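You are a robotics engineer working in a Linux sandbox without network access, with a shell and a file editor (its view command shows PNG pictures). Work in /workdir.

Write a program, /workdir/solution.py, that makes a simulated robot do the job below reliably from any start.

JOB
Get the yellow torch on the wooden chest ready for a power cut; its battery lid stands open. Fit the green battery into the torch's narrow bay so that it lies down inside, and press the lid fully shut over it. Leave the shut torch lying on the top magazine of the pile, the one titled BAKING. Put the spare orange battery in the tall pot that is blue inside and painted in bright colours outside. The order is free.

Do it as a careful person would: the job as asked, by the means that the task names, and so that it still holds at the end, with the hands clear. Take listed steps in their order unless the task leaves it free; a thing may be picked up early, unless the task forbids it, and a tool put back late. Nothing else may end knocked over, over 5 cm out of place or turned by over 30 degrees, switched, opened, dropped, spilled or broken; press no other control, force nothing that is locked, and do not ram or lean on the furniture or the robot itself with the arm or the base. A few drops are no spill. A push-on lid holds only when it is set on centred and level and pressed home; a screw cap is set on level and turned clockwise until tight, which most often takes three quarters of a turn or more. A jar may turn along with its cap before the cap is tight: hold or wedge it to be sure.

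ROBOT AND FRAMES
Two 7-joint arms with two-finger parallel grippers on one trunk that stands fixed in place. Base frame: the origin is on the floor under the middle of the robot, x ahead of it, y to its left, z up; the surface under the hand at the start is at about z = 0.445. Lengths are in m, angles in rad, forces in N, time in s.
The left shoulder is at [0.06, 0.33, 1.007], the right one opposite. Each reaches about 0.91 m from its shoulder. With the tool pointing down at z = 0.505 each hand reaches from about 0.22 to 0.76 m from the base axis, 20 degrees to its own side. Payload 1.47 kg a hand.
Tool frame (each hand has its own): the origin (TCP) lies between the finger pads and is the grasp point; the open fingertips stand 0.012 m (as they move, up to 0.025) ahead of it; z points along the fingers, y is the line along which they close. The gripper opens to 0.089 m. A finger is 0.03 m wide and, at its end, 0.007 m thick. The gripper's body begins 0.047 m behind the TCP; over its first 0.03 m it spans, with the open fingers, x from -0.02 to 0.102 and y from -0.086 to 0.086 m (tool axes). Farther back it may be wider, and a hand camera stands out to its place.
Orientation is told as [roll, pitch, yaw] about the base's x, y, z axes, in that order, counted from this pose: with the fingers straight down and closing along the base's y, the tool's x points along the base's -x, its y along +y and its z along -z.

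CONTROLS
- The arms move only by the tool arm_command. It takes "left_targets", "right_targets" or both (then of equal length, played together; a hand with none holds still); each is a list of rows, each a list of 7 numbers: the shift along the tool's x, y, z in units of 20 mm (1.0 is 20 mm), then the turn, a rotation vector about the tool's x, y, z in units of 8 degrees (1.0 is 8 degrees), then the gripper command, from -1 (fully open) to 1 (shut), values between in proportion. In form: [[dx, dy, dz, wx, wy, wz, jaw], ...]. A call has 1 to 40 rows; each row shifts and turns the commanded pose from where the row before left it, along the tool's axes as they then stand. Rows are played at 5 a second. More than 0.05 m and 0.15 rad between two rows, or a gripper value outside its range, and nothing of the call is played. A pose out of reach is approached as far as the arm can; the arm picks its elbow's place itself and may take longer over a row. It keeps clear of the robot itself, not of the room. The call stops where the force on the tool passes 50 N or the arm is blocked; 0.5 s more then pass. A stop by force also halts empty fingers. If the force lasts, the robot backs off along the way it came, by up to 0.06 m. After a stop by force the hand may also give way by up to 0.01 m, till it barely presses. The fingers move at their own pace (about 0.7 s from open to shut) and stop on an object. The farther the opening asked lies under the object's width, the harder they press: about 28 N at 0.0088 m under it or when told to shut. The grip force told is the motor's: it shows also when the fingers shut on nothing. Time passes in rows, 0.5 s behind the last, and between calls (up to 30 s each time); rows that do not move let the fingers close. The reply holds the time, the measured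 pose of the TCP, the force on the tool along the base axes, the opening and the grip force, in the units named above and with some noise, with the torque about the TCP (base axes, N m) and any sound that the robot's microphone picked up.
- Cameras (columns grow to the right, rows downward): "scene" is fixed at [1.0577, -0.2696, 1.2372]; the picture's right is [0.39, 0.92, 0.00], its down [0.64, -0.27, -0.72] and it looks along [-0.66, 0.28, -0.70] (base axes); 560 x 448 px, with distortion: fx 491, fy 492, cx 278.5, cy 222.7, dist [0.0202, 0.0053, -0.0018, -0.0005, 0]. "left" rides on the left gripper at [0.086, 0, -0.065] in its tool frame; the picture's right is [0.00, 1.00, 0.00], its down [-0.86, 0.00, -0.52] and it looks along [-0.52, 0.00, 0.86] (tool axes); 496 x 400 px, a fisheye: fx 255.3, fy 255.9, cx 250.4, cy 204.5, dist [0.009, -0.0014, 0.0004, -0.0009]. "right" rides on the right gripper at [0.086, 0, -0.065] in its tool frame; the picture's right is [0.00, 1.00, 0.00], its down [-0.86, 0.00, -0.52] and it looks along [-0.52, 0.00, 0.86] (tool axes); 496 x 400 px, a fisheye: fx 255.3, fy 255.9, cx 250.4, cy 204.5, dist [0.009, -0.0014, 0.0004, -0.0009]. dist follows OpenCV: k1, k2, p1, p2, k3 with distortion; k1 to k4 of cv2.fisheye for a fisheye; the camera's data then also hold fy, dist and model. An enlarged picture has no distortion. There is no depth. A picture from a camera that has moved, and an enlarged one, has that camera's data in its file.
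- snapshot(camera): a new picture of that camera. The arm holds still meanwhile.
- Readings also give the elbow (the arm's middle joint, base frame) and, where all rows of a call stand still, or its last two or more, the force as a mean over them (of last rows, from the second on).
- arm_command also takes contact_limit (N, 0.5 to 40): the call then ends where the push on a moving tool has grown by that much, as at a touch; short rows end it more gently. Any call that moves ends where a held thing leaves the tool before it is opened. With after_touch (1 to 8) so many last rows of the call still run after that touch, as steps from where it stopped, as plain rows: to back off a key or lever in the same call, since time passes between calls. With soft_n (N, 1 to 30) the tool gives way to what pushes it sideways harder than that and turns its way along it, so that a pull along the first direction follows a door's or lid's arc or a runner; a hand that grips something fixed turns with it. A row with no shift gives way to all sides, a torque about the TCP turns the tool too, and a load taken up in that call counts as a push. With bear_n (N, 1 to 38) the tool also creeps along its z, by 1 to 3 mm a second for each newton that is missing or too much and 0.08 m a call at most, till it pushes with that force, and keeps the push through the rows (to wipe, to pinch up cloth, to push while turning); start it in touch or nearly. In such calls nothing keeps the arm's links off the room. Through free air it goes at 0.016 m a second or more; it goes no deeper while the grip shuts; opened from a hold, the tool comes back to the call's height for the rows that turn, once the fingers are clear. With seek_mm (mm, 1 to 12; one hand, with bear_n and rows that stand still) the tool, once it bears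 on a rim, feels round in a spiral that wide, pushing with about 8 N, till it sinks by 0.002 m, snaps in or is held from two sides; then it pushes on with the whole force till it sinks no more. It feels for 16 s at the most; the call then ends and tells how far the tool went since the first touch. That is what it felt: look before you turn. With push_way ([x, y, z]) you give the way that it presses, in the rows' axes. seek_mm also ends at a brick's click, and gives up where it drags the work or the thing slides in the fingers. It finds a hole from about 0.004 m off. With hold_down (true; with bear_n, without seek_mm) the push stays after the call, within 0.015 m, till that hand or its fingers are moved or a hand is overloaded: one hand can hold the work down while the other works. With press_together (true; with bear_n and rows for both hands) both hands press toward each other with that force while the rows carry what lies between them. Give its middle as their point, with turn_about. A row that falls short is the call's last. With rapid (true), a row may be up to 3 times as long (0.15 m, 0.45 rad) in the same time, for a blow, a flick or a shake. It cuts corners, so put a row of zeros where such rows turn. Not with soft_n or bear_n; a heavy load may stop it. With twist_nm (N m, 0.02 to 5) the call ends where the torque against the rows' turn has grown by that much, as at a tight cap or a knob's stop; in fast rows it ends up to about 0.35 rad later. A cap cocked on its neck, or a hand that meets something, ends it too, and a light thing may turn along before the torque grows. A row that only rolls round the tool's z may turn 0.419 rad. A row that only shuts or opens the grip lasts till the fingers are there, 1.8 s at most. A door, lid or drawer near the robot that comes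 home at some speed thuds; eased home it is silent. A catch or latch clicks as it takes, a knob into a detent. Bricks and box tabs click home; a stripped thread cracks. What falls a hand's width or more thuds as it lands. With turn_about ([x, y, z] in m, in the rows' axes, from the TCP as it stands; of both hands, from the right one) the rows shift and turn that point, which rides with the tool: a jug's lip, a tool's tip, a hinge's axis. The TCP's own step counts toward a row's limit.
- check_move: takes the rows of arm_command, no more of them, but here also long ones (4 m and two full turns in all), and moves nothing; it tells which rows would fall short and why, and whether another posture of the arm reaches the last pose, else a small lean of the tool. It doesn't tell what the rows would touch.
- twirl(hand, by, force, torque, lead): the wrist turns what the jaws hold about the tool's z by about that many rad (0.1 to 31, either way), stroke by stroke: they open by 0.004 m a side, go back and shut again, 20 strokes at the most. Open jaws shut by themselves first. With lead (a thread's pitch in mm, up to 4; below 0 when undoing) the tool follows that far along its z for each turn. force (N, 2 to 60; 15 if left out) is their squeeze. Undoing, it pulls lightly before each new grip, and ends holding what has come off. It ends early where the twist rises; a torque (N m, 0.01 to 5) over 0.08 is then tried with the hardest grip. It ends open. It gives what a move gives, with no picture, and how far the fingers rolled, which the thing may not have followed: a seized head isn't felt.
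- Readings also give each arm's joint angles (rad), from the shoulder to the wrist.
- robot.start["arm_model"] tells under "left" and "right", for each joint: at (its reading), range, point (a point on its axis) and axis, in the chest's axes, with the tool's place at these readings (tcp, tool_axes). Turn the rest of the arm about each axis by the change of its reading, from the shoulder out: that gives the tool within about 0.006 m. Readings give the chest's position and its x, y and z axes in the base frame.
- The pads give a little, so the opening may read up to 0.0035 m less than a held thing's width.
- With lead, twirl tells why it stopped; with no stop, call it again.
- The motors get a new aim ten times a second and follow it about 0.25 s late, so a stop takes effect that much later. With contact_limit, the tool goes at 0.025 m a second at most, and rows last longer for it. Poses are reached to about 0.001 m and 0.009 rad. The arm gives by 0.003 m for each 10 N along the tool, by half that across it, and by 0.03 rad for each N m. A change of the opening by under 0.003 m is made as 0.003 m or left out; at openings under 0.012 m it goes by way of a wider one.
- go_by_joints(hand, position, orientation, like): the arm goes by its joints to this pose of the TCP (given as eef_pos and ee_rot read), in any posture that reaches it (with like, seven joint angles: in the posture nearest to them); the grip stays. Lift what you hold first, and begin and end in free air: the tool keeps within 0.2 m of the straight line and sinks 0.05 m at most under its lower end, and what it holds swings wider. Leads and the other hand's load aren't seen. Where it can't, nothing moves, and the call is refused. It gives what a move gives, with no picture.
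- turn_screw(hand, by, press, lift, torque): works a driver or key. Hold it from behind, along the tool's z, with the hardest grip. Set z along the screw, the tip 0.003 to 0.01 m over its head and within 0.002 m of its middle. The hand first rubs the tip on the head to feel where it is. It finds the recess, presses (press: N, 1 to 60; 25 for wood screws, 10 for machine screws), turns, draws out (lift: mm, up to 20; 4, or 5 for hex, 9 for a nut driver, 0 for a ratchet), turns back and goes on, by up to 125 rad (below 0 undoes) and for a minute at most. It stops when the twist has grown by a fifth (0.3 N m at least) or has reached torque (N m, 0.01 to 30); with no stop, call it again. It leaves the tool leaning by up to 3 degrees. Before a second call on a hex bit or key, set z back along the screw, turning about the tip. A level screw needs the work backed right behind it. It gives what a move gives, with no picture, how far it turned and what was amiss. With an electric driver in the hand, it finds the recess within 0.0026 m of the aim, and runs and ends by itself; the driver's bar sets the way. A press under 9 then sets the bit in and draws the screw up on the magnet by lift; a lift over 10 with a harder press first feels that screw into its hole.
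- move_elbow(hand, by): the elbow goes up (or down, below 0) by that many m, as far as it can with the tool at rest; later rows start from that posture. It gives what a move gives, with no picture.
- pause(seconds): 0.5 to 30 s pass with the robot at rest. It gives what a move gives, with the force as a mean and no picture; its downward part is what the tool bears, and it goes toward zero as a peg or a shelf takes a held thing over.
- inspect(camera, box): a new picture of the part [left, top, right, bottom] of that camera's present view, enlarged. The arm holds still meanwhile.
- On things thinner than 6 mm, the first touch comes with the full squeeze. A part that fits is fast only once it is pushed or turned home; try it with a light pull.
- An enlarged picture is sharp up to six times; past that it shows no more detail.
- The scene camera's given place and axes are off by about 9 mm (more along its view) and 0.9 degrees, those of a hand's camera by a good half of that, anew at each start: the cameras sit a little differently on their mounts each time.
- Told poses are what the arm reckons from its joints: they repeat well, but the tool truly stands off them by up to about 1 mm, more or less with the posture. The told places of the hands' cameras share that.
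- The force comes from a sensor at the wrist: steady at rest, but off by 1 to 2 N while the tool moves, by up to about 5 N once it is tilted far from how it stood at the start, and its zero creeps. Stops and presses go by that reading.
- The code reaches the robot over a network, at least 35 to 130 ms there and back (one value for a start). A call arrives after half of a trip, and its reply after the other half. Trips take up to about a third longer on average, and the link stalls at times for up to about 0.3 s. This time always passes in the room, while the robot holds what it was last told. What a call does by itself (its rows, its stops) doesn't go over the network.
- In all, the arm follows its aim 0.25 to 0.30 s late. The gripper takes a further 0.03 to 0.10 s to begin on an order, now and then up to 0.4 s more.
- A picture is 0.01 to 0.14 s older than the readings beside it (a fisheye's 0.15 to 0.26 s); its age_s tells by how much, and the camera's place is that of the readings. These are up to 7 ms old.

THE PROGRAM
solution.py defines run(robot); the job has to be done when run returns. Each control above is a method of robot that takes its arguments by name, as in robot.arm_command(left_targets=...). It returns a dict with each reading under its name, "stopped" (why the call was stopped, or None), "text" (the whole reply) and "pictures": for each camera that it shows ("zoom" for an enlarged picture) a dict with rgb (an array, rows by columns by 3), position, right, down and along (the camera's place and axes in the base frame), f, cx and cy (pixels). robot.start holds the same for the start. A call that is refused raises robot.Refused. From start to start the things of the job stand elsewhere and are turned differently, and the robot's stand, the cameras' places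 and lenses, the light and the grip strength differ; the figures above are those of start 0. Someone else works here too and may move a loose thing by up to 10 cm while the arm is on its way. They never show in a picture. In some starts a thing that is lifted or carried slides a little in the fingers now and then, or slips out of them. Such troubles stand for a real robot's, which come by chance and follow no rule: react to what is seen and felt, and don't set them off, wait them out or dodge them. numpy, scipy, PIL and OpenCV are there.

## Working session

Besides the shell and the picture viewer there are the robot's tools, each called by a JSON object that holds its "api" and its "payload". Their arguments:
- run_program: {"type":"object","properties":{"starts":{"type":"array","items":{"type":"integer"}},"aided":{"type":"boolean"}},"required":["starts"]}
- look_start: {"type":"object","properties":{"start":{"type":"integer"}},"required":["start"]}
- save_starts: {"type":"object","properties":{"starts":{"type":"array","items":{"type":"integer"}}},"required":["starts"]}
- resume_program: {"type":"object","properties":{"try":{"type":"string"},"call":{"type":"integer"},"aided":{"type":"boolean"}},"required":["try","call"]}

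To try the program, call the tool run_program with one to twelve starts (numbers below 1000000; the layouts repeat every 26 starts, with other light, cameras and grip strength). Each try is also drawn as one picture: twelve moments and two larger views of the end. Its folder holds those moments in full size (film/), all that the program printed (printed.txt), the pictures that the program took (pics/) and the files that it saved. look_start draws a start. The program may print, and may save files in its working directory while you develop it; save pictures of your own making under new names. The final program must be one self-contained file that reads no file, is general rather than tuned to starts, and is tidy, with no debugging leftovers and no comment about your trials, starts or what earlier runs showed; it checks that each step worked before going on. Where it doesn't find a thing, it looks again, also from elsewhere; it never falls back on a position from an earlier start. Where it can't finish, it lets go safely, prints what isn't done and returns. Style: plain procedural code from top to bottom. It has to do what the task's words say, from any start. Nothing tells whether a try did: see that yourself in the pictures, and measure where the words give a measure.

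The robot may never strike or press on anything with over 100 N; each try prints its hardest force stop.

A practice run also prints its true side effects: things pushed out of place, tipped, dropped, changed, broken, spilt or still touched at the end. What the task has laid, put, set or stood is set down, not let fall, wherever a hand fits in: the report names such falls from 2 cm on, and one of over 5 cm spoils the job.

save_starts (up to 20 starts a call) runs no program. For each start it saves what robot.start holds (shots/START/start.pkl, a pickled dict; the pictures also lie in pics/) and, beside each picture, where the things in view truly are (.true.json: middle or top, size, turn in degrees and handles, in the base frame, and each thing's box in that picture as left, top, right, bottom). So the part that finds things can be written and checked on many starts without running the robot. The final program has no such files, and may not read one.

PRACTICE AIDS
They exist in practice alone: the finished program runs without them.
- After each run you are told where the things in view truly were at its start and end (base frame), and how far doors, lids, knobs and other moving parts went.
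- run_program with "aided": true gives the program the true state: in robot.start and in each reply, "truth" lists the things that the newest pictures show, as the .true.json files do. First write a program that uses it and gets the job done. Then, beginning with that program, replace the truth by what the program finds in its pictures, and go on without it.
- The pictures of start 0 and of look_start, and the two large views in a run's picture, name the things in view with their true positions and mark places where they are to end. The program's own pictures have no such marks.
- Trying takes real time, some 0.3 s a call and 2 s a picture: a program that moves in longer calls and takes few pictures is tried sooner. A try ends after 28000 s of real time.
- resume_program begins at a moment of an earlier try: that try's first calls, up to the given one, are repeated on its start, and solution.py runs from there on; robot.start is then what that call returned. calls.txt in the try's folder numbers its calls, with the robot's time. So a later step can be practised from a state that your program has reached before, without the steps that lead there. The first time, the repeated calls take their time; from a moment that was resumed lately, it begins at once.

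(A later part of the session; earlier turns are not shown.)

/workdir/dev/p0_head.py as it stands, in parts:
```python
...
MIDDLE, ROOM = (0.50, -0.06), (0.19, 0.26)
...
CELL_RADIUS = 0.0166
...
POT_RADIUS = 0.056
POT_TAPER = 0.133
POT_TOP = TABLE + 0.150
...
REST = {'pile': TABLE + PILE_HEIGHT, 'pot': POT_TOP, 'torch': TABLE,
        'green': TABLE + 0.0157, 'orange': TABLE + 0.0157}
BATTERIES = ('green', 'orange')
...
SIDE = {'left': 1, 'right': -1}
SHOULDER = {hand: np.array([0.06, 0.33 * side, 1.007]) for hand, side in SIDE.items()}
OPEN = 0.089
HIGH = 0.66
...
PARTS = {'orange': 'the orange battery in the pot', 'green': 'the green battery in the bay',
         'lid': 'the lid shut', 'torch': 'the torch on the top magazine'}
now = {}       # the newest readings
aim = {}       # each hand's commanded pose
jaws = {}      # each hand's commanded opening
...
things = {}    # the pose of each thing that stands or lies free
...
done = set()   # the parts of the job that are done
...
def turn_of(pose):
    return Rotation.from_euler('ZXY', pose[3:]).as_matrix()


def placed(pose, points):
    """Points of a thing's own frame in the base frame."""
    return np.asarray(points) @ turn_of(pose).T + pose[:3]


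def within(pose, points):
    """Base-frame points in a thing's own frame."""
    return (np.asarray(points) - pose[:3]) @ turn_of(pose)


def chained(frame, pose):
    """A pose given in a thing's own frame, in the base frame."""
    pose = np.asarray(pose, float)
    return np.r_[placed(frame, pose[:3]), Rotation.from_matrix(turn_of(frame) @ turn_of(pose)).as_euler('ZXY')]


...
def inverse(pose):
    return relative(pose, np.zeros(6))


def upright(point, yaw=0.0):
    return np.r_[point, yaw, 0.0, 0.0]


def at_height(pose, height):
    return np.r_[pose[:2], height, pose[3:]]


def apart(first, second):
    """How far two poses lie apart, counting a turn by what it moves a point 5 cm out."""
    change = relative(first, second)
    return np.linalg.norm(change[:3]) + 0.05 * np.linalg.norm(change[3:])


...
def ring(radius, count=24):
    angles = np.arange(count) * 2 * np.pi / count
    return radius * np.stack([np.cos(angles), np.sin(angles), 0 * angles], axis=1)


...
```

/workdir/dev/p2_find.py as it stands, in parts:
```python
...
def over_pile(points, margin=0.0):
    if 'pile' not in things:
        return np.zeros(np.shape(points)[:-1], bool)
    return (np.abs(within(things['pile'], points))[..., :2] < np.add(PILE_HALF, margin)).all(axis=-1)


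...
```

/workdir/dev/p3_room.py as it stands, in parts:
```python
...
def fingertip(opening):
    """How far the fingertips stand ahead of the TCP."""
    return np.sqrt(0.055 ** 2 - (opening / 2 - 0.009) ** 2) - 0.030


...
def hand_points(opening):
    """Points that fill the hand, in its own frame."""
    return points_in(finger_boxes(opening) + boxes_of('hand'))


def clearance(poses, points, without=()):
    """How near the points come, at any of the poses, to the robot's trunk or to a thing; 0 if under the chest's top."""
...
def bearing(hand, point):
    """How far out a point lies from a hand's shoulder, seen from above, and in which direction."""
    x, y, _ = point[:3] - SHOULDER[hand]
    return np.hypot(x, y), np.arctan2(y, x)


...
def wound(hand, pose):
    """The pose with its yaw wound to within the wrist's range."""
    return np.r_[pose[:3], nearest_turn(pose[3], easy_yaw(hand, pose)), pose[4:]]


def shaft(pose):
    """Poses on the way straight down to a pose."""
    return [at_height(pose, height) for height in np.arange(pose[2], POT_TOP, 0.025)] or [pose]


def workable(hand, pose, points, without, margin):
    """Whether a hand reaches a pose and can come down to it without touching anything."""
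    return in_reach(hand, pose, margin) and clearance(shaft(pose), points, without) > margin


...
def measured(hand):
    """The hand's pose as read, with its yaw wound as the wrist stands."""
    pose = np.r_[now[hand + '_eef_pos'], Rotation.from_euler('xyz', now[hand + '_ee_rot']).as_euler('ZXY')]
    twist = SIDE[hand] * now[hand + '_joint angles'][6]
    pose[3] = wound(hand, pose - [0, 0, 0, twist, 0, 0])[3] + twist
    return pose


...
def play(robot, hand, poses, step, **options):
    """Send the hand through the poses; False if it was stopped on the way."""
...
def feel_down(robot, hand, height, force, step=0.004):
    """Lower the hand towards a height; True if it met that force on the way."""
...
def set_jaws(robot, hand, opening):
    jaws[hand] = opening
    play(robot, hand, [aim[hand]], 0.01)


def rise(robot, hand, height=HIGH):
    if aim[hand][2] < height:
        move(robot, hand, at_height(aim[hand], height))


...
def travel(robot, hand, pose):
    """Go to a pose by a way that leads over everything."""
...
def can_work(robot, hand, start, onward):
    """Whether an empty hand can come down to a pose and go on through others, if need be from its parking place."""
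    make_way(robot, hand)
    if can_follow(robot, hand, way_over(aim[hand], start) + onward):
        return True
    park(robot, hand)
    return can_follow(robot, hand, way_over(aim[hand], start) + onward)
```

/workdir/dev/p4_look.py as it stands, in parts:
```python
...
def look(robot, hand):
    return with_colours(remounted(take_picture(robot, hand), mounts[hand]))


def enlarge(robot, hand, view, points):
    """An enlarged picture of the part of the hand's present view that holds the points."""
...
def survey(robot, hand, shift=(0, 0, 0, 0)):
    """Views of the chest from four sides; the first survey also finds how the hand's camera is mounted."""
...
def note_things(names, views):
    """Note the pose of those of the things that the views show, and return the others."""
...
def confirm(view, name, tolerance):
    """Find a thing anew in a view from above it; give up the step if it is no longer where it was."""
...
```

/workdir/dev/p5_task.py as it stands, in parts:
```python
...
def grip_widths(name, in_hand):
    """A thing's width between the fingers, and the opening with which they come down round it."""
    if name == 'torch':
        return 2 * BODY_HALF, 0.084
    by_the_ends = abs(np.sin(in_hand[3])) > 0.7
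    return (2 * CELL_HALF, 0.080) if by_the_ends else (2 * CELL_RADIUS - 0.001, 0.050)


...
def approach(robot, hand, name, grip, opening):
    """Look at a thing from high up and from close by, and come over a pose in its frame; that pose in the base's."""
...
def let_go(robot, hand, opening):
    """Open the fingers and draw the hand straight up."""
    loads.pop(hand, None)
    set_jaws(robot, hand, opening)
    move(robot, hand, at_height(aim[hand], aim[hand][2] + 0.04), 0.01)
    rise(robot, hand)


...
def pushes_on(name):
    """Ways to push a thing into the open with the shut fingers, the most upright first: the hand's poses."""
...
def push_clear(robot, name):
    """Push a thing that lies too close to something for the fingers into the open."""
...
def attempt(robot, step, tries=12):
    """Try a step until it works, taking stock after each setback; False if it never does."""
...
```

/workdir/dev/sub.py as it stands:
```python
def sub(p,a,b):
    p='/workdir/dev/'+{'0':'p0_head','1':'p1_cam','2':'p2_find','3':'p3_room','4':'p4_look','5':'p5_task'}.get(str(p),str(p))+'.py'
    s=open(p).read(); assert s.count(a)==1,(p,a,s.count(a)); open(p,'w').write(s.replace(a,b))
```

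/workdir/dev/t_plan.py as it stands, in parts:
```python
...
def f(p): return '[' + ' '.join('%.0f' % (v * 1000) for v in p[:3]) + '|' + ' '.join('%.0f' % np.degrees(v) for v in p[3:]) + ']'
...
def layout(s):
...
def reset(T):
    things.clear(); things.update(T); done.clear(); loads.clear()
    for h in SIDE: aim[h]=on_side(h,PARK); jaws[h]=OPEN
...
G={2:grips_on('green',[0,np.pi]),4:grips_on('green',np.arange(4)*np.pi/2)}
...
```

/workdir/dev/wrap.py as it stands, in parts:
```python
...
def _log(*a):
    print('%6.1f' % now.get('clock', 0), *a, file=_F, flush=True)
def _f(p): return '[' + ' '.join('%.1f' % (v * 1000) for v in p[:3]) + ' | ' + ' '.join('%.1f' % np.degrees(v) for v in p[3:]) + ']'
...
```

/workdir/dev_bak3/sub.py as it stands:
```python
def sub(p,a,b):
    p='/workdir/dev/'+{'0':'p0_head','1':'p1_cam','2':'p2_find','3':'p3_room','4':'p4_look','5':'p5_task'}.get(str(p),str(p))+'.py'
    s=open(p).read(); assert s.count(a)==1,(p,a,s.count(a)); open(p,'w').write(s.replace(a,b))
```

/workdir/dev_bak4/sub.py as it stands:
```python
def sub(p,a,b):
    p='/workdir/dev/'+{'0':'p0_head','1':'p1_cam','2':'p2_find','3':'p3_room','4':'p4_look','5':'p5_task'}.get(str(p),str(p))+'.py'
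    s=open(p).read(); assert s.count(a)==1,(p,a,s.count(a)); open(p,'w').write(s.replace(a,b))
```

```bash
cd /workdir && cat > /tmp/t24.py <<'E'
import sys; sys.path.insert(0,'/workdir/dev')
from t_plan import *
import t_plan
t_plan.can_work=lambda *a: True
T=layout(24); T['green'],T['orange']=T['orange'],T['green']; T.pop('orange'); reset(T)
def slack(hand,pose):
    x,y,z=within(pose,SHOULDER[hand]); return 0.646-np.hypot(np.hypot(x,y)-0.076,z-0.247)
rows=[]
for in_hand,grip in G[4]:
    st=chained(things['green'],grip); pts=hand_points(grip_widths('green',in_hand)[1])
    c=clearance(shaft(st),pts,['green']); r=max(slack(h,st) for h in SIDE)
    if c>0.002: rows.append((r,c,r,f(grip),f(st)))
for r in sorted(rows,reverse=True)[:15]: print('%.4f c %.4f reach %.4f'%r[:3],r[3],r[4])
print(len(rows))
n=0
pts=hand_points(0.0); best=[]
for poses in pushes_on('green'):
    n+=1
    c=min(clearance(shaft(p),pts,['green']*bool(k)) for k,p in enumerate(poses)); r=max(min(slack(h,p) for p in poses) for h in SIDE)
    if c>0.002: best.append((r,c,r,f(poses[0]),f(poses[-1])))
print(n)
for r in sorted(best,reverse=True)[:15]: print('%.4f c %.4f reach %.4f'%r[:3],r[3],r[4])
E
time python /tmp/t24.py
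```

```text
-0.0451 c 0.0044 reach -0.0451 [-0 -11 12|90 0 -10] [672 -66 473|-175 0 -10]
-0.0493 c 0.0061 reach -0.0493 [-0 -11 11|90 0 -11] [672 -66 472|-175 0 -11]
-0.0536 c 0.0078 reach -0.0536 [-0 -11 10|90 0 -12] [672 -66 470|-175 0 -12]
-0.0569 c 0.0023 reach -0.0569 [-0 5 14|90 0 -17] [656 -67 475|-175 -0 -17]
-0.0569 c 0.0022 reach -0.0569 [0 5 14|90 0 -17] [656 -67 474|-175 0 -17]
-0.0609 c 0.0081 reach -0.0609 [-0 -4 15|90 0 -16] [665 -67 476|-175 0 -16]
-0.0651 c 0.0103 reach -0.0651 [-0 -5 15|90 0 -17] [666 -67 476|-175 -0 -17]
-0.0653 c 0.0088 reach -0.0653 [-0 -4 13|90 0 -17] [665 -67 474|-175 0 -17]
-0.0693 c 0.0162 reach -0.0693 [-0 -13 13|90 0 -16] [674 -66 474|-175 0 -16]
-0.0737 c 0.0177 reach -0.0737 [-0 -13 12|90 0 -17] [674 -66 473|-175 0 -17]
-0.0781 c 0.0127 reach -0.0781 [0 3 17|90 0 -22] [658 -67 478|-175 0 -22]
-0.0782 c 0.0095 reach -0.0782 [0 5 12|90 0 -22] [656 -67 473|-175 0 -22]
-0.0868 c 0.0181 reach -0.0868 [-0 -5 11|90 0 -22] [666 -67 472|-175 0 -22]
-0.0954 c 0.0277 reach -0.0954 [-0 -14 11|90 0 -22] [675 -66 472|-175 0 -22]
-0.1001 c 0.0215 reach -0.1001 [-0 2 15|90 0 -27] [659 -67 476|-175 0 -27]
21
2058
-0.0274 c 0.0034 reach -0.0274 [651 -144 474|-112 -30 45] [682 -70 474|-112 -30 45]
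-0.0279 c 0.0049 reach -0.0279 [649 5 476|113 15 45] [680 -69 476|113 15 45]
-0.0425 c 0.0059 reach -0.0425 [677 -138 476|-90 -15 45] [677 -58 476|-90 -15 45]
-0.0428 c 0.0073 reach -0.0428 [678 -133 479|-90 -15 30] [678 -53 479|-90 -15 30]
-0.0428 c 0.0073 reach -0.0428 [678 -133 479|90 15 -30] [678 -53 479|90 15 -30]
-0.0434 c 0.0022 reach -0.0434 [696 -37 474|-112 -30 45] [665 -111 474|-112 -30 45]
-0.0444 c 0.0067 reach -0.0444 [652 1 479|112 15 30] [683 -73 479|112 15 30]
-0.0481 c 0.0081 reach -0.0481 [655 -140 477|-113 -30 30] [686 -66 477|-113 -30 30]
-0.0481 c 0.0081 reach -0.0481 [655 -140 477|67 30 -30] [686 -66 477|67 30 -30]
-0.0484 c 0.0038 reach -0.0484 [641 5 474|113 30 45] [671 -69 474|113 30 45]
-0.0526 c 0.0054 reach -0.0526 [702 -76 477|135 30 30] [645 -20 477|135 30 30]
-0.0526 c 0.0054 reach -0.0526 [702 -76 477|-45 -30 -30] [645 -20 477|-45 -30 -30]
-0.0534 c 0.0090 reach -0.0534 [679 -127 482|-90 -15 15] [679 -47 482|-90 -15 15]
-0.0534 c 0.0090 reach -0.0534 [679 -127 482|90 15 -15] [679 -47 482|90 15 -15]
-0.0578 c 0.0036 reach -0.0578 [653 6 474|113 30 45] [683 -68 474|113 30 45]
real	0m15.325s
user	0m15.469s
sys	0m0.032s
```

```bash
cd /workdir && cat > /tmp/t24.py <<'E'
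import sys; sys.path.insert(0,'/workdir/dev')
from t_plan import *
import t_plan
t_plan.can_work=lambda *a: True
T=layout(24); T['green'],T['orange']=T['orange'],T['green']; T.pop('orange'); reset(T)
def slack(hand,pose):
    x,y,z=within(pose,SHOULDER[hand]); return 0.646-np.hypot(np.hypot(x,y)-0.076,z-0.247)
name='green'; pose=things[name]; pts=hand_points(0.0); rows=[]
for length,hand,lean,swerve,turn,station in product((.08,-.08),SIDE,(0,12,25,38,50,60),range(-150,181,30),(90,-90,180,0),(0,.02,-.02)):
    shift=np.r_[length*turn_of(pose)[:,0],0,0,0]
    touch=placed(pose,[station,0,CELL_RADIUS]); t=np.radians(turn)
    leaning=np.r_[touch,bearing(hand,touch)[1]+np.radians(swerve),0,-np.radians(lean)]
    start=chained(leaning,[0.015-0.008*abs(np.sin(t)),0,fingertip(0.0),t,0,0])
    r=min(slack(hand,start),slack(hand,start+shift))
    if r<-0.01: continue
    c=min(clearance(shaft(p),pts,[name]) for p in (start,start+shift))
    c2=min(clearance(p,pts,[name]) for p in ([start,start+shift/2],shaft(start+shift)))
    rows.append((min(c,2*r),min(c2,2*r),c,c2,r,length,hand,lean,swerve,turn,station))
for k in (0,1):
    for r in sorted(rows,key=lambda r:-r[k])[:14]: print('%.4f %.4f c %.4f c2 %.4f reach %.4f'%r[:5],r[5:])
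    print()
E
time python /tmp/t24.py
```

```text
0.0137 0.0146 c 0.0137 c2 0.0146 reach 0.0194 (-0.08, 'right', 60, 60, 90, -0.02)
0.0065 0.0065 c 0.0065 c2 0.0065 reach 0.0396 (0.08, 'left', 50, -30, -90, 0.02)
0.0042 0.0042 c 0.0042 c2 0.0042 reach 0.0360 (-0.08, 'right', 50, 60, 90, -0.02)
0.0023 0.0023 c 0.0023 c2 0.0023 reach 0.0168 (-0.08, 'right', 60, 60, 90, 0)
0.0018 0.0018 c 0.0018 c2 0.0018 reach 0.0285 (0.08, 'left', 60, -30, -90, 0)
0.0000 0.0000 c 0.0000 c2 0.0000 reach 0.0104 (0.08, 'left', 25, -30, 90, 0)
0.0000 0.0000 c 0.0000 c2 0.0000 reach 0.0212 (0.08, 'left', 25, -30, 90, 0.02)
0.0000 0.0000 c 0.0000 c2 0.0000 reach 0.0104 (0.08, 'left', 25, -30, -90, 0)
0.0000 0.0000 c 0.0000 c2 0.0000 reach 0.0212 (0.08, 'left', 25, -30, -90, 0.02)
0.0000 0.0000 c 0.0000 c2 0.0000 reach 0.0067 (0.08, 'left', 25, -30, 180, 0)
0.0000 0.0000 c 0.0000 c2 0.0000 reach 0.0175 (0.08, 'left', 25, -30, 180, 0.02)
0.0000 0.0000 c 0.0000 c2 0.0000 reach 0.0067 (0.08, 'left', 25, -30, 0, 0)
0.0000 0.0000 c 0.0000 c2 0.0000 reach 0.0175 (0.08, 'left', 25, -30, 0, 0.02)
0.0000 0.0000 c 0.0000 c2 0.0000 reach 0.0191 (0.08, 'left', 25, 0, 90, 0)

0.0137 0.0146 c 0.0137 c2 0.0146 reach 0.0194 (-0.08, 'right', 60, 60, 90, -0.02)
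0.0065 0.0065 c 0.0065 c2 0.0065 reach 0.0396 (0.08, 'left', 50, -30, -90, 0.02)
0.0042 0.0042 c 0.0042 c2 0.0042 reach 0.0360 (-0.08, 'right', 50, 60, 90, -0.02)
0.0023 0.0023 c 0.0023 c2 0.0023 reach 0.0168 (-0.08, 'right', 60, 60, 90, 0)
0.0018 0.0018 c 0.0018 c2 0.0018 reach 0.0285 (0.08, 'left', 60, -30, -90, 0)
0.0000 0.0004 c 0.0000 c2 0.0004 reach 0.0399 (0.08, 'left', 60, -30, 180, 0.02)
0.0000 0.0000 c 0.0000 c2 0.0000 reach 0.0104 (0.08, 'left', 25, -30, 90, 0)
0.0000 0.0000 c 0.0000 c2 0.0000 reach 0.0212 (0.08, 'left', 25, -30, 90, 0.02)
0.0000 0.0000 c 0.0000 c2 0.0000 reach 0.0104 (0.08, 'left', 25, -30, -90, 0)
0.0000 0.0000 c 0.0000 c2 0.0000 reach 0.0212 (0.08, 'left', 25, -30, -90, 0.02)
0.0000 0.0000 c 0.0000 c2 0.0000 reach 0.0067 (0.08, 'left', 25, -30, 180, 0)
0.0000 0.0000 c 0.0000 c2 0.0000 reach 0.0175 (0.08, 'left', 25, -30, 180, 0.02)
0.0000 0.0000 c 0.0000 c2 0.0000 reach 0.0067 (0.08, 'left', 25, -30, 0, 0)
0.0000 0.0000 c 0.0000 c2 0.0000 reach 0.0175 (0.08, 'left', 25, -30, 0, 0.02)

real	0m5.565s
user	0m5.711s
sys	0m0.032s
```

```bash
cd /workdir && cat dev/build.py dev/wrap.py dev/mk_x.py && ls dev && cat dev/p4_look.py
```

```text
import sys,re
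parts=['p0_head','p1_cam','p2_find','p3_room','p4_look','p5_task']
s=''.join(open(f'/workdir/dev/{p}.py').read() for p in parts)
if len(sys.argv)>1:
    t=open('/workdir/dev/p5_task.py').read()
    steps=[n for n in re.findall(r'^def (\w+)\(robot',t,re.M) if n not in('run','attempt','plan_carry','clear_hands','fetch','need')]
    s+='\n_STEPS=%r\n'%steps+open('/workdir/dev/wrap.py').read()
    for extra in sys.argv[2:]: s+='\n'+open(f'/workdir/dev/{extra}.py').read()
open('/workdir/solution.py','w').write(s)
compile(s,'solution.py','exec')
print(len(s.split('\n')),'lines')


# ================= DEV WRAPPER =================
import time as _time, pickle as _pickle, traceback as _tb
_F = open('log.txt', 'w')
_T = {}
_VIEWS = []; _CONF = []
_STOP = globals().get('_STOP')
def _log(*a):
    print('%6.1f' % now.get('clock', 0), *a, file=_F, flush=True)
def _f(p): return '[' + ' '.join('%.1f' % (v * 1000) for v in p[:3]) + ' | ' + ' '.join('%.1f' % np.degrees(v) for v in p[3:]) + ']'
def _truth(name, pose):
    key = {'pile': 'magazine', 'pot': 'painted pot', 'torch': 'torch'}.get(name, 'rechargeable battery')
    c = [t for t in _T.get('all', []) if t['name'] == key]
    if not c: return ''
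    t = max(c, key=lambda t: t['centre'][2]) if name == 'pile' else min(c, key=lambda t: np.linalg.norm(pose[:2] - t['centre'][:2]))
    a = np.radians(t['yaw'] + 90); d = pose[:3] - t['centre']
    z = d[2] + (0.028 if name == 'torch' else 0)
    return 'err(%.1f %.1f %.1f | %.1f) tilt %s' % (d[:2] @ [np.cos(a), np.sin(a)] * 1e3, d[:2] @ [-np.sin(a), np.cos(a)] * 1e3, z * 1e3, np.degrees(nearest_turn(pose[3] - a, 0)), t.get('tilt'))
def _state():
    o = []
    for t in _T.get('all', []):
        if t['name'] in ('torch', 'rechargeable battery', 'painted pot'): o.append('%s%s/%s/%s' % (t['name'][0], t['centre'], t['yaw'], t.get('tilt')))
        if t['name'].startswith('battery lid'): o.append('lid %s' % t['now'])
    return ' '.join(o)
class _Robot:
    def __init__(s, r): s.r = r; s.start = r.start; s.Refused = r.Refused; s.n = 0
    def __getattr__(s, k):
        f = getattr(s.r, k)
        def call(**kw):
            s.n += 1
            try: r = f(**kw)
            except s.r.Refused as e:
                _log('REFUSED', k, e); raise
            if 'truth' in r and k in ('snapshot', 'inspect'):
                _T['all'] = r['truth']
                if k == 'snapshot': _log('   #%d truth' % s.n, _state())
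            if k in ('snapshot', 'inspect') and 'truth' not in r: _log('   #%d' % s.n, k)
            if k == 'check_move' and 'every row' not in r['text']: _log('   #%d check:' % s.n, r['text'][:300].replace('\n', ' '))
            if k == 'go_by_joints':
                h = kw['hand']; now.update(r); _log('   #%d joints %s' % (s.n, h[0]), _f(measured(h)), 'q(%s)' % ','.join('%.0f' % v for v in np.degrees(r[h + '_joint angles'])), r['stopped'])
            if k == 'arm_command':
                h = 'left' if 'left_targets' in kw else 'right'
                now.update(r)
                heard = [l for l in r['text'].split('\n') if 'heard' in l]
                _log('   #%d %s n%d' % (s.n, h[0], len(kw[h + '_targets'])), _f(measured(h)), 'F', r[h + '_ft_force'], 'w', r[h + '_opening'], 'q(%s)' % ','.join('%.0f' % v for v in np.degrees(r[h + '_joint angles'])), str(r['stopped'] or '')[:300 if 'passed its' in str(r['stopped']) else 90], *heard)
            return r
        return call
def _wrap(name, after):
    f = globals()[name]
    def g(*a, **k):
        t = _time.process_time(); r = f(*a, **k); after(r, _time.process_time() - t, *a, **k); return r
    g.__name__ = name
    globals()[name] = g
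_wrap('search', lambda r, t, name, views: (r[1] > 0.5 or len(views) > 1) and _log('  search', name, len(views), '%.2f' % r[1], _f(r[0]), _truth(name, r[0]), '%.1fs' % t))
_wrap('fit_edges', lambda r, t, view, edges, guess, *a: np.mean(r[1]) > .5 and _log('  fit', edges[0][0], '%.2f' % np.mean(r[1]), '%.2f' % r[1][0], _f(r[0]), 'change', _f(relative(guess, r[0])), _truth('green' if edges[0][0] == 'pale' else 'torch', r[0])))
_wrap('find_mount', lambda r, t, *a: _log('  mount', _f(r[0]), r[1]))
_wrap('plan_carry', lambda r, t, robot, name, *a, **k: _log('  plan', name, r and (r[0], _f(r[2]), 'end', _f(r[3])), '%.1fs' % t))
def _keep(r, t, robot, hand, *a):
    _VIEWS.append(dict(cam={k: v for k, v in r.items() if k not in ('maps', 'stacks')}, hand=hand, pose=measured(hand), truth=_T.get('all'), things=dict(things), loads=dict(loads), call=robot.n, clock=now['clock'], done=set(done)))
_wrap('look', _keep); _wrap('enlarge', _keep)
def _keep2(r, t, robot, hand, *a):
    for i, v in enumerate(r): _VIEWS.append(dict(cam={k: x for k, x in v.items() if k not in ('maps', 'stacks')}, hand=hand, pose=upright(v['position'] + 9), truth=_T.get('all'), things=dict(things), loads={}, call=robot.n + i / 10, clock=now['clock'], done=set(done)))
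_wrap('survey', _keep2)
_print = print
def _step(name):
    f = globals()[name]
    def g(*a, **k):
        _log('==', name, *[x for x in a[1:3] if isinstance(x, str)])
        try: return f(*a, **k)
        except RuntimeError as e:
            _log('!!', name, e); raise
    g.__name__ = name
    globals()[name] = g
for _n in _STEPS: _step(_n)
_run = run
def run(robot):
    try: _run(_Robot(robot))
    finally: _pickle.dump(dict(views=_VIEWS, mounts=dict(mounts)), open('views.pkl', 'wb'))
"""mk_x.py RUN CALL BODYFILE -> dev/x_tmp.py: restores the state known at the last look before CALL"""
import pickle,sys,numpy as np
d=pickle.load(open(f'/workdir/runs/{sys.argv[1]}/views.pkl','rb'))
v=[v for v in d['views'] if v['call']<=int(sys.argv[2])][-1]
m={k:x.tolist() for k,x in d['mounts'].items()}; t={k:x.tolist() for k,x in v['things'].items()}
open('/workdir/dev/x_tmp.py','w').write(f'''
def _run(robot):
    now.update(robot.pause(seconds=0.5))
    for hand in SIDE: aim[hand], jaws[hand] = measured(hand), OPEN
    mounts.update({{k:np.array(v) for k,v in {m}.items()}})
    things.update({{k:np.array(v) for k,v in {t}.items()}})
    done.update({sorted(v['done'])})
'''+''.join('    '+l for l in open(sys.argv[3])))
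b_edge.txt
build.py
collect.py
g.py
lg.sh
lib0.py
lint.py
m1.png
m2.png
mk_x.py
montage.py
mp.py
p0_head.py
p1_cam.py
p2_find.py
p3_room.py
p4_look.py
p5_task.py
sub.py
t_b.py
t_c.py
t_cal.py
t_cal2.py
t_d.py
t_e.py
t_far.py
t_far2.py
t_find.py
t_inhand.py
t_moves.py
t_ov.py
t_plan.py
t_push.py
t_push2.py
t_push3.py
t_q.py
t_r.py
t_s.py
t_slope.py
t_st.py
t_st2.py
t_st3.py
t_v.py
t_x.py
t_y.py
t_z.py
truth.py
verify.py
wrap.py
x_drag.py
x_drop.py
x_gate.py
x_lift.py
x_lift2.py
x_off.py
x_park.py
x_stand.py
x_stand2.py
x_stand3.py
x_tmp.py


# ---------------------------------------------------------------- looking

def take_picture(robot, hand):
    """A picture from the hand at rest, with what of the hand and its load stands in front of the room."""
    now.update(robot.pause(seconds=0.6))
    check_load(hand)
    pose = measured(hand)
    in_front = [placed(pose, points_in([box])) for box in finger_boxes(now[hand + '_opening'])]
    if hand in loads:
        name, in_hand = loads[hand]
        in_front += [placed(chained(pose, in_hand), points_in([box])) for box in boxes_of(name)]
    return dict(robot.snapshot(camera=hand)['pictures'][hand], in_front=in_front)


def look(robot, hand):
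    return with_colours(remounted(take_picture(robot, hand), mounts[hand]))


def enlarge(robot, hand, view, points):
    """An enlarged picture of the part of the hand's present view that holds the points."""
    pixels = np.array(project(view, points))
    low, high = pixels.min(axis=1), pixels.max(axis=1)
    half = int(np.clip((high - low).max() / 2 + 6, 40, 150))
    column, row = np.clip((low + high) / 2, half, np.subtract(view['rgb'].shape[1::-1], half)).astype(int).tolist()
    picture = robot.inspect(camera=hand, box=[column - half, row - half, column + half, row + half])
    return with_colours(remounted(picture['pictures']['zoom'], mounts[hand]))


def survey(robot, hand, shift=(0, 0, 0, 0)):
    """Views of the chest from four sides; the first survey also finds how the hand's camera is mounted."""
    make_way(robot, hand)
    rise(robot, hand)
    jaws[hand] = OPEN
    pictures = []
    for place in SURVEY:
        travel(robot, hand, on_side(hand, np.add(place, shift)))
        pictures.append(take_picture(robot, hand))
    if hand not in mounts:
        mount, agreeing = find_mount(pictures)
        if agreeing < 100:
            raise RuntimeError(f'the views of the {hand} camera do not agree')
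        mounts[hand] = mount
    return [with_colours(remounted(picture, mounts[hand])) for picture in pictures]


def note_things(names, views):
    """Note the pose of those of the things that the views show, and return the others."""
    missing = []
    for name in names:
        pose, score = search(name, views)
        if score < SEEN[name]:
            missing.append(name)
        else:
            things[name] = pose
    return missing


def confirm(view, name, tolerance):
    """Find a thing anew in a view from above it; give up the step if it is no longer where it was."""
    for other in set(things) - {name, 'pile'}:
        pose, score = search(other, [view])
        if score > 0.88 and np.linalg.norm(pose[:2] - things[other][:2]) > 0.02:
            things[other] = pose
    pose, score = search(name, [view])
    if apart(things[name], pose) > tolerance:
        near, near_score = narrow_down(name, [view], things[name], 0.006)
        if near_score > 0.9 * score:
            pose, score = near, near_score
    in_place = score > 0.75 * SEEN[name] and apart(things[name], pose) < tolerance
    if in_place or score > SEEN[name]:
        things[name] = pose
    if not in_place:
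        raise RuntimeError(f'the {name} is not where it was')


def fit_cell(view, guess, doubt):
    """A battery's exact pose from the stripes on its label, or None."""
    best, best_share = None, 0.7
    for drop, shift in lattice([0.0, 0.004, 0.008], [0.0, 0.004, -0.004]):
        start = chained(guess, [shift, 0, -drop, 0, 0, 0])
        pose, shares = fit_edges(view, cell_edges(view, start), start, np.array(doubt))
        if np.mean(shares) > best_share:
            best, best_share = pose, np.mean(shares)
        if best_share > 0.88:
            break
    return best


def fit_bay(view, guess, last=1.0):
    """The torch's exact pose from the rim of its bay, seen up to a station along it."""
    for shift in (0.0, 0.005, -0.005):
        start = chained(guess, [shift, 0, 0, 0, 0, 0])
        pose, shares = fit_edges(view, bay_edges(last), start, np.array([0.004, 0.004, 0.002, 0.05, 0.0, 0.0]))
        if shares[0] > 0.5 and np.mean(shares) > 0.6:
            return pose
    raise RuntimeError('cannot make out the bay')
```

```bash
cd /workdir && cat > dev/x_pot.py <<'E'
def _run(robot):
    now.update(robot.start)
    for hand in SIDE: aim[hand], jaws[hand] = measured(hand), OPEN
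    note_things(REST, survey(robot, 'right'))
    hand = 'right'
    pot = things['pot']
    grip = np.array([0, -0.052, -0.008, 0, np.arctan(POT_TAPER), 0])
    start = wound(hand, chained(upright(pot[:3], np.pi - np.pi), grip))
    _log('start', _f(start))
    jaws[hand] = OPEN
    travel(robot, hand, at_height(start, HIGH + 0.03))
    look(robot, hand)
    set_jaws(robot, hand, 0.036)
    feel_down(robot, hand, start[2], 4.0)
    now.update(robot.pause(seconds=0.6)); _log('before', now['right_ft_force'], now['right_ft_torque'])
    set_jaws(robot, hand, 0.0)
    now.update(robot.pause(seconds=0.6)); _log('pinched', now['right_ft_force'], now['right_ft_torque'], now['right_opening'])
    look(robot, hand); robot.snapshot(camera='scene')
    for dz in (0.004, 0.008, 0.015):
        play(robot, hand, [at_height(start, start[2] + dz)], 0.002)
        now.update(robot.pause(seconds=0.6)); _log('lifted', dz, now['right_ft_force'], now['right_ft_torque'], now['right_opening'])
        look(robot, hand)
    robot.snapshot(camera='scene')
    play(robot, hand, [aim[hand] + [-0.04, -0.04, 0, 0, 0, 0]], 0.004)
    look(robot, hand)
    feel_down(robot, hand, start[2] - 0.01, 6.0, 0.002)
    now.update(robot.pause(seconds=0.6)); _log('down', now['right_ft_force'], now['right_ft_torque'], now['right_opening'])
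    look(robot, hand)
    let_go(robot, hand, 0.036)
    look(robot, hand)
E
python dev/build.py dev x_pot
```

```text
1574 lines
```

{"api": "run_program", "payload": {"starts": [24], "aided": true}}

```text
start 24: the program ran to its end; ended at 73 s after 54 calls; force stops 0; side effects: painted pot was pushed out of place; picture: runs/043_start24/film.png
truly, at the start (base frame, m): rechargeable battery middle [0.661, -0.067, 0.461], turned 5.0 degrees; battery bay of the torch top [0.437, -0.067, 0.45], turned -164.0 degrees; battery lid of the torch middle [0.451, -0.113, 0.532], turned to 100.0 degrees (shut 0.0, open 100.0); torch middle [0.432, -0.047, 0.473], turned -164.0 degrees; magazine middle [0.533, 0.244, 0.479], turned 91.0 degrees; rechargeable battery middle [0.574, -0.196, 0.461], turned 24.0 degrees; painted pot middle [0.569, -0.083, 0.52], turned 2.0 degrees; magazine middle [0.533, 0.239, 0.471], turned 98.0 degrees; magazine middle [0.533, 0.237, 0.464], turned 90.0 degrees; magazine middle [0.533, 0.244, 0.456], turned 96.0 degrees; magazine middle [0.533, 0.24, 0.449], turned 94.0 degrees; torch switch middle [0.421, -0.01, 0.51], turned to -0.0 degrees (shut 0.0, open 50.0)
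truly, at the end (base frame, m): rechargeable battery middle [0.661, -0.067, 0.461], turned 5.0 degrees; battery bay of the torch top [0.437, -0.067, 0.45], turned -164.0 degrees; battery lid of the torch middle [0.45, -0.113, 0.532], turned to 98.6 degrees (shut 0.0, open 100.0); torch middle [0.431, -0.047, 0.473], turned -164.0 degrees; magazine middle [0.533, 0.244, 0.479], turned 91.0 degrees; rechargeable battery middle [0.574, -0.196, 0.461], turned 24.0 degrees; painted pot middle [0.527, -0.121, 0.52], turned 3.0 degrees; torch switch middle [0.421, -0.01, 0.51], turned to -0.0 degrees (shut 0.0, open 50.0); tv remote channel up key middle [0.466, 0.5, 0.466], slid to -0.0 (shut 0.0, open 0.002); tv remote power key middle [0.43, 0.5, 0.466], slid to -0.0 (shut 0.0, open 0.002); tv remote mute key middle [0.5, 0.5, 0.466], slid to -0.0 (shut 0.0, open 0.002); disc player remote play key middle [0.45, 0.59, 0.466], slid to -0.0 (shut 0.0, open 0.002); disc player remote stop key middle [0.486, 0.59, 0.466], slid to -0.0 (shut 0.0, open 0.002); disc player remote eject key middle [0.52, 0.59, 0.466], slid to -0.0 (shut 0.0, open 0.002); tv remote middle [0.518, 0.5, 0.455], turned 90.0 degrees; disc player remote middle [0.538, 0.59, 0.455], turned 90.0 degrees
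truly, parts that move: battery lid of the torch turns from 0 (shut) to 100 (open) degrees: 100 at the start, 98.6 to 100 on the way, 98.6 at the end; torch switch turns from 0 (shut) to 50 (open) degrees: -0 at the start, -0 to -0 on the way, -0 at the end; tv remote channel up key slides from 0 (shut) to 2 (open) mm: -0 at the start, -0 to -0 on the way, -0 at the end; tv remote power key slides from 0 (shut) to 2 (open) mm: -0 at the start, -0 to -0 on the way, -0 at the end; tv remote mute key slides from 0 (shut) to 2 (open) mm: -0 at the start, -0 to -0 on the way, -0 at the end; disc player remote play key slides from 0 (shut) to 2 (open) mm: -0 at the start, -0 to -0 on the way, -0 at the end; disc player remote stop key slides from 0 (shut) to 2 (open) mm: -0 at the start, -0 to -0 on the way, -0 at the end; disc player remote eject key slides from 0 (shut) to 2 (open) mm: -0 at the start, -0 to -0 on the way, -0 at the end
```

```bash
cd /workdir && python dev/build.py && sed -n '/start \[/,$p' runs/043_start24/log.txt | cut -c1-230; ls runs/043_start24/pics | grep scene
```

```text
1462 lines
  21.4 start [568.4 -133.7 587.0 | -0.0 7.6 0.0]
  32.0    #19 r n39 [568.5 -133.9 690.1 | 0.2 7.7 -0.1] F [-0.4, -0.4, 0.3] w 0.0888 q(-27,57,48,108,-54,39,-129) 
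  33.2    #21 truth r[0.661, -0.067, 0.461]/5.0/0 lid 100.0 t[0.432, -0.047, 0.473]/-164.0/0 r[0.574, -0.196, 0.461]/24.0/0 p[0.569, -0.083, 0.52]/2.0/0
  34.6    #22 r n1 [568.4 -134.0 690.1 | 0.1 7.7 -0.1] F [-0.4, -0.4, 0.3] w 0.0359 q(-27,57,48,108,-54,39,-129) 
  40.4    #23 r n26 [568.4 -132.9 587.9 | 0.1 7.7 -0.1] F [0.1, 0.3, 0.4] w 0.0359 q(-20,69,39,100,-62,32,-126) 
  41.6 before [-0.1, -0.1, 0.1] [0.01, -0.02, 0.0]
  42.9    #25 r n1 [568.0 -133.4 587.8 | 0.1 7.5 -0.1] F [-0.3, -0.1, 0.0] w 0.01 q(-20,69,39,100,-62,33,-126) 
  44.1 pinched [-0.3, -0.2, 0.0] [-0.1, -0.05, -0.01] 0.01
  45.3    #28 truth r[0.661, -0.067, 0.461]/5.0/0 lid 100.0 t[0.432, -0.047, 0.473]/-164.0/0 r[0.574, -0.196, 0.461]/24.0/0 p[0.568, -0.083, 0.521]/3.0/1
  45.3    #29 truth r[0.661, -0.067, 0.461]/5.0/0 lid 100.0 t[0.432, -0.047, 0.473]/-164.0/0 r[0.574, -0.196, 0.461]/24.0/0 p[0.568, -0.083, 0.521]/3.0/1
  46.7    #30 r n3 [567.2 -133.4 590.8 | 0.1 7.4 -0.1] F [-0.1, -0.1, -3.6] w 0.01 q(-20,69,39,100,-62,33,-125) 
  48.1 lifted 0.004 [0.0, -0.2, -3.6] [-0.15, -0.02, -0.01] 0.01
  49.2    #33 truth r[0.661, -0.067, 0.461]/5.0/0 lid 100.0 t[0.432, -0.047, 0.473]/-164.0/0 r[0.574, -0.196, 0.461]/24.0/0 p[0.567, -0.083, 0.524]/3.0/1
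  50.6    #34 r n3 [567.9 -133.6 595.0 | 0.1 7.4 -0.1] F [-0.3, 0.0, -3.5] w 0.01 q(-20,68,39,101,-62,33,-126) 
  51.8 lifted 0.008 [-0.2, -0.1, -3.6] [-0.16, -0.04, -0.01] 0.01
  53.0    #37 truth r[0.661, -0.067, 0.461]/5.0/0 lid 100.0 t[0.432, -0.047, 0.473]/-164.0/0 r[0.574, -0.196, 0.461]/24.0/0 p[0.568, -0.083, 0.528]/3.0/1
  54.6    #38 r n4 [567.7 -133.7 602.6 | 0.2 7.4 -0.1] F [-0.1, 0.0, -3.3] w 0.01 q(-21,67,40,102,-61,34,-126) 
  55.8 lifted 0.015 [0.0, 0.1, -3.2] [-0.19, 0.0, -0.01] 0.01
  57.0    #41 truth r[0.661, -0.067, 0.461]/5.0/0 lid 100.0 t[0.432, -0.047, 0.473]/-164.0/0 r[0.574, -0.196, 0.461]/24.0/0 p[0.568, -0.083, 0.535]/3.0/1
  57.0    #42 truth r[0.661, -0.067, 0.461]/5.0/0 lid 100.0 t[0.432, -0.047, 0.473]/-164.0/0 r[0.574, -0.196, 0.461]/24.0/0 p[0.568, -0.083, 0.535]/3.0/1
  60.8    #43 r n15 [527.5 -173.0 603.2 | 0.1 7.7 0.1] F [-0.1, -0.1, -3.7] w 0.01 q(-26,62,38,113,-65,28,-124) 
  62.0    #45 truth r[0.661, -0.067, 0.461]/5.0/0 lid 99.9 t[0.432, -0.047, 0.473]/-164.0/0 r[0.574, -0.196, 0.461]/24.0/0 p[0.527, -0.122, 0.536]/3.0/1
  65.0    #46 r n13 [528.0 -173.3 587.6 | 0.1 7.8 0.0] F [-0.2, 0.1, -2.7] w 0.01 q(-25,64,36,111,-66,27,-123) stopped in row 11 (right hand): the force on the tool changed by as much as was asked; the
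  66.2 down [-0.2, 0.1, -3.3] [-0.19, -0.05, -0.02] 0.01
  67.4    #49 truth r[0.661, -0.067, 0.461]/5.0/0 lid 99.8 t[0.431, -0.047, 0.473]/-164.0/0 r[0.574, -0.196, 0.461]/24.0/0 p[0.528, -0.122, 0.521]/3.0/1
  67.4 == let_go right
  68.7    #50 r n1 [527.9 -173.4 587.7 | 0.1 7.8 0.0] F [-0.3, 0.2, 0.0] w 0.0355 q(-25,64,36,111,-66,27,-123) 
  70.4    #51 r n5 [527.3 -173.1 627.4 | 0.1 7.8 0.0] F [-0.4, -0.3, 0.0] w 0.0355 q(-28,58,40,115,-63,29,-125) 
  71.4    #52 r n1 [527.6 -172.8 660.1 | 0.0 7.8 0.0] F [-0.2, 0.3, 0.0] w 0.0355 q(-31,54,44,118,-59,32,-127) 
  72.6    #54 truth r[0.661, -0.067, 0.461]/5.0/0 lid 98.6 t[0.431, -0.047, 0.473]/-164.0/0 r[0.574, -0.196, 0.461]/24.0/0 p[0.527, -0.121, 0.52]/3.0/0
000_scene.json
000_scene.png
035_scene.json
035_scene.png
050_scene.json
050_scene.png
```

```bash
cd /workdir && cat > /tmp/p.py <<'E'
import sys; sys.path.insert(0,'dev')
from sub import sub
sub(0,"""things = {}    # the pose of each thing that stands or lies free
""","""things = {}    # the pose of each thing that stands or lies free
homes = {}     # the former pose of what is only set aside
""")
sub(0,"""POT_TAPER = 0.133
""","""POT_TAPER = 0.133
POT_WALL = 0.010
""")
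sub(5,"""    if name != 'torch':
        close = enlarge(""","""    if name in BATTERIES:
        close = enlarge(""")
sub(5,'''    """Push a thing that lies too close to something for the fingers into the open."""''',
'''    """Push a thing that lies too close to something for the fingers into the open; False if there is no way to."""''')
sub(5,"""                play(robot, hand, [end], 0.004, contact_limit=5.0)
            return rise(robot, hand)
""","""                play(robot, hand, [end], 0.004, contact_limit=5.0)
            rise(robot, hand)
            return True
    return False
""")
sub(5,'''def make_takeable(robot, name):
    """Shift a thing that no grip can take where it lies, or else the torch that is in the way."""
''','''def pot_moves(goals):
    """Ways to carry the pot by its rim, unturned and straight, to one of the goals: (hand, grip, goal)."""
    skin = np.vstack([ring(POT_RADIUS - POT_TAPER * depth) - [0, 0, depth] for depth in np.linspace(0, 0.14, 7)])
    points = hand_points(POT_WALL + 0.026)
    for goal in goals:
        track = np.linspace(things['pot'], goal, 8)
        if clearance(track[1:], skin, ['pot']) < 0.004 or clearance([goal], skin, ['pot']) < 0.012:
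            continue
        for hand, heading, side in product(('right', 'left'), np.arange(8) * np.pi / 4, (1, -1)):
            wall = [0, side * (POT_WALL / 2 - POT_RADIUS), -0.008, 0, side * np.arctan(POT_TAPER), 0]
            grip = chained(upright([0, 0, 0], heading), wall)
            if all(workable(hand, chained(pot, grip), points, ['pot'], 0.012) for pot in track):
                yield hand, grip, goal


def move_pot(robot, goals):
    """Pinch the pot's rim and carry it, just clear of the chest, to the first of the goals that can be reached."""
    for hand, grip, goal in islice(pot_moves(goals), 20):
        start = wound(hand, chained(things['pot'], grip))
        if can_work(robot, hand, start, [start + goal - things['pot']]):
            break
    else:
        raise RuntimeError('no way to move the pot')
    start = approach(robot, hand, 'pot', grip, POT_WALL + 0.026)
    if feel_down(robot, hand, start[2], 3.0) and aim[hand][2] > start[2] + 0.003:
        raise RuntimeError('the fingers met the rim of the pot')
    set_jaws(robot, hand, 0.0)
    if abs(now[hand + '_opening'] - POT_WALL) > 0.005:
        raise RuntimeError('the fingers did not close on the wall of the pot')
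    homes.setdefault('pot', things['pot'])
    lifted = at_height(aim[hand], aim[hand][2] + 0.007)
    arrived = play(robot, hand, [lifted, lifted + goal - things['pot']], 0.004, contact_limit=12.0)
    feel_down(robot, hand, start[2] - 0.004, 5.0, 0.002)
    things['pot'] = upright([*chained(aim[hand], inverse(grip))[:2], POT_TOP])
    let_go(robot, hand, POT_WALL + 0.026)
    confirm(look(robot, hand), 'pot', 0.02)
    if not arrived:
        raise RuntimeError('the pot met something on its way')


def set_pot_aside(robot, name):
    """Move the pot farther off from a thing that it stands close to."""
    pot, place = things['pot'], things[name][:2]
    goals = [pot + np.r_[step, 0, 0, 0] for length in (0.12, 0.08, 0.04) for step in ring(length, 16)]
    goals = [goal for goal in goals if (np.abs(goal[:2] - MIDDLE) < np.subtract(ROOM, 0.03)).all()]
    gains = [np.linalg.norm(goal[:2] - place) - np.linalg.norm(pot[:2] - place) for goal in goals]
    move_pot(robot, [goals[k] for k in np.argsort(gains)[::-1] if gains[k] > 0.02])


def return_pot(robot):
    """Put the pot back where it stood, if it was set aside."""
    if 'pot' in homes:
        move_pot(robot, [homes['pot'] + np.r_[step, 0, 0, 0] for step in [(0, 0, 0), *ring(0.025, 8)]])
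        if apart(things['pot'], homes['pot']) > 0.035:
            raise RuntimeError('the pot is not back in its place')
        del homes['pot']


def make_takeable(robot, name):
    """Shift a thing that no grip can take where it lies, or else the torch or the pot that is in the way."""
''')
sub(5,"""    elif not over_pile(things[name][:3]):
        push_clear(robot, name)
""","""    elif over_pile(things[name][:3]) or not push_clear(robot, name):
        if np.linalg.norm(things['pot'][:2] - things[name][:2]) < (0.26 if far_out else 0.2):
            set_pot_aside(robot, name)
""")
sub(5,"for state in (mounts, loads, things, done, heard):","for state in (mounts, loads, things, homes, done, heard):")
sub(5,"""            done.add(part)
    attempt(robot, park_hands, 3)

    left_over = [text for part, text in PARTS.items() if part not in done]
""","""            done.add(part)
        attempt(robot, return_pot, 4)
    attempt(robot, park_hands, 3)

    left_over = [text for part, text in PARTS.items() if part not in done]
    left_over += [f'the {name} back in its place' for name in homes]
""")
E
python /tmp/p.py && grep -n "def search" -A62 dev/p2_find.py | head -130; grep -n "def narrow_down" -A25 dev/p2_find.py
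```

```text
133:def search(name, views):
134-    """The likeliest pose of a thing, and its score from 0 to 1."""
135-    seeds, size = seeds_for(name, views)
136-    yaws = {'pot': [0.0], 'pile': np.arange(12) * np.pi / 12}.get(name, np.arange(24) * np.pi / 12)
137-    best, best_score = np.zeros(6), 0.0
138-    for seed in seeds:
139-        poses = resting(name, lattice(*(middle + size / 9 * np.arange(-5, 6) for middle in seed), yaws))
140-        scores = likeness(name, views, poses)
141-        if scores.max() > 0.6 * best_score:
142-            pose, score = narrow_down(name, views, poses[scores.argmax()], size / 9)
143-            if score > best_score:
144-                best, best_score = pose, score
145-    return best, best_score
146-
147-
148-def standing_battery(views):
149-    """The pose of a battery that stands on end, from its round bright face; None if the views show none."""
150-    grid = level_grid(TABLE + 2 * CELL_HALF, 0.004)
151-    faces = [sample(view['stacks']['silver'], view, grid)[..., 0] for view in views]
152-    roundness = np.sort([cv2.blur(face, (5, 5)) - cv2.blur(face, (15, 15)) for face in faces], axis=0)[-5:].mean(axis=0)
153-    roundness[over_pile(grid, 0.01)] = 0
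154-    spot = grid.reshape(-1, 3)[roundness.argmax()]
155-    return np.r_[spot[:2], TABLE + CELL_HALF, 0, 0, np.pi / 2] if roundness.max() > 0.55 else None
156-
157-
158-def cell_edges(view, pose):
159-    """Edges on a battery's label that face the camera: (colour, points, way along, way to more of the colour)."""
160-    eye = within(pose, view['position'])
161-    spread = np.arccos(min(1.0, CELL_RADIUS / np.hypot(eye[1], eye[2]))) - 0.12
162-    angles = np.arctan2(eye[1], eye[2]) + np.linspace(-spread, spread, 25)
163-    along = np.stack([0 * angles, np.cos(angles), -np.sin(angles)], axis=1)
164-    return [('pale', arcs([station], angles), along, np.array([way, 0.0, 0.0]))
165-            for stripe in STRIPES for station, way in zip(stripe, (1, -1))]
166-
167-
168-def bay_edges(last):
169-    """Edges of the bay's rim, its end at the head first, up to a station along the torch."""
170-    x, y = np.eye(3)[:2]
171-    near, far = BAY_MIDDLE - BAY_HALF[0], BAY_MIDDLE + BAY_HALF[0]
172-    along, across = np.linspace(near + 0.002, min(last, far - 0.002), 16), np.linspace(-0.017, 0.017, 24)
173-    edges = [('light', lattice([near], across, [RIM]), y, -x)]
174-    for side in (-1, 1):
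175-        edges.append(('yellow', lattice(along, [side * BODY_HALF], [RIM]), x, -side * y))
176-        edges.append(('light', lattice(along, [side * BAY_HALF[1]], [RIM]), x, side * y))
177-    if last > far:
178-        edges.append(('yellow', lattice([HINGE[0]], across, [RIM]), y, -x))
179-    return edges
180-
181-
182-def fit_edges(view, edges, guess, doubt, reaches=(0.005, 0.003, 0.0015, 0.001)):
183-    """The pose, about doubt off the guess, that lays the edges on the picture's, and each edge's share that fits."""
184-    def pixels(pose, points):
185-        return np.stack(project(view, placed(pose, points)), axis=-1).astype(float)
186-
187-    points = np.vstack([edge[1] for edge in edges])
188-    per_metre = view['f'] / np.linalg.norm(placed(guess, points).mean(axis=0) - view['position'])
189-    change = np.zeros(6)
190-    for reach in reaches:
191-        pose = chained(guess, change * doubt)
192-        offsets = np.arange(-reach * per_metre - 1.5, reach * per_metre + 1.5, 0.5)
193-        normals, targets, weights = [], [], []
194-        for colour, part, along, inward in edges:
195-            at = pixels(pose, part)
122:def narrow_down(name, views, pose, spacing):
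123-    """The likeliest pose of a thing near a given one, found by ever finer steps, and its score."""
124-    step = np.array([spacing, spacing, 0 if name == 'pot' else np.pi / 12])
125-    for _ in range(5):
126-        step = step / 2
127-        poses = resting(name, pose[[0, 1, 3]] + step * lattice(*[np.arange(-2, 3)] * 3))
128-        scores = likeness(name, views, poses)
129-        pose = poses[scores.argmax()]
130-    return pose, scores.max()
131-
132-
133-def search(name, views):
134-    """The likeliest pose of a thing, and its score from 0 to 1."""
135-    seeds, size = seeds_for(name, views)
136-    yaws = {'pot': [0.0], 'pile': np.arange(12) * np.pi / 12}.get(name, np.arange(24) * np.pi / 12)
137-    best, best_score = np.zeros(6), 0.0
138-    for seed in seeds:
139-        poses = resting(name, lattice(*(middle + size / 9 * np.arange(-5, 6) for middle in seed), yaws))
140-        scores = likeness(name, views, poses)
141-        if scores.max() > 0.6 * best_score:
142-            pose, score = narrow_down(name, views, poses[scores.argmax()], size / 9)
143-            if score > best_score:
144-                best, best_score = pose, score
145-    return best, best_score
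146-
147-
```

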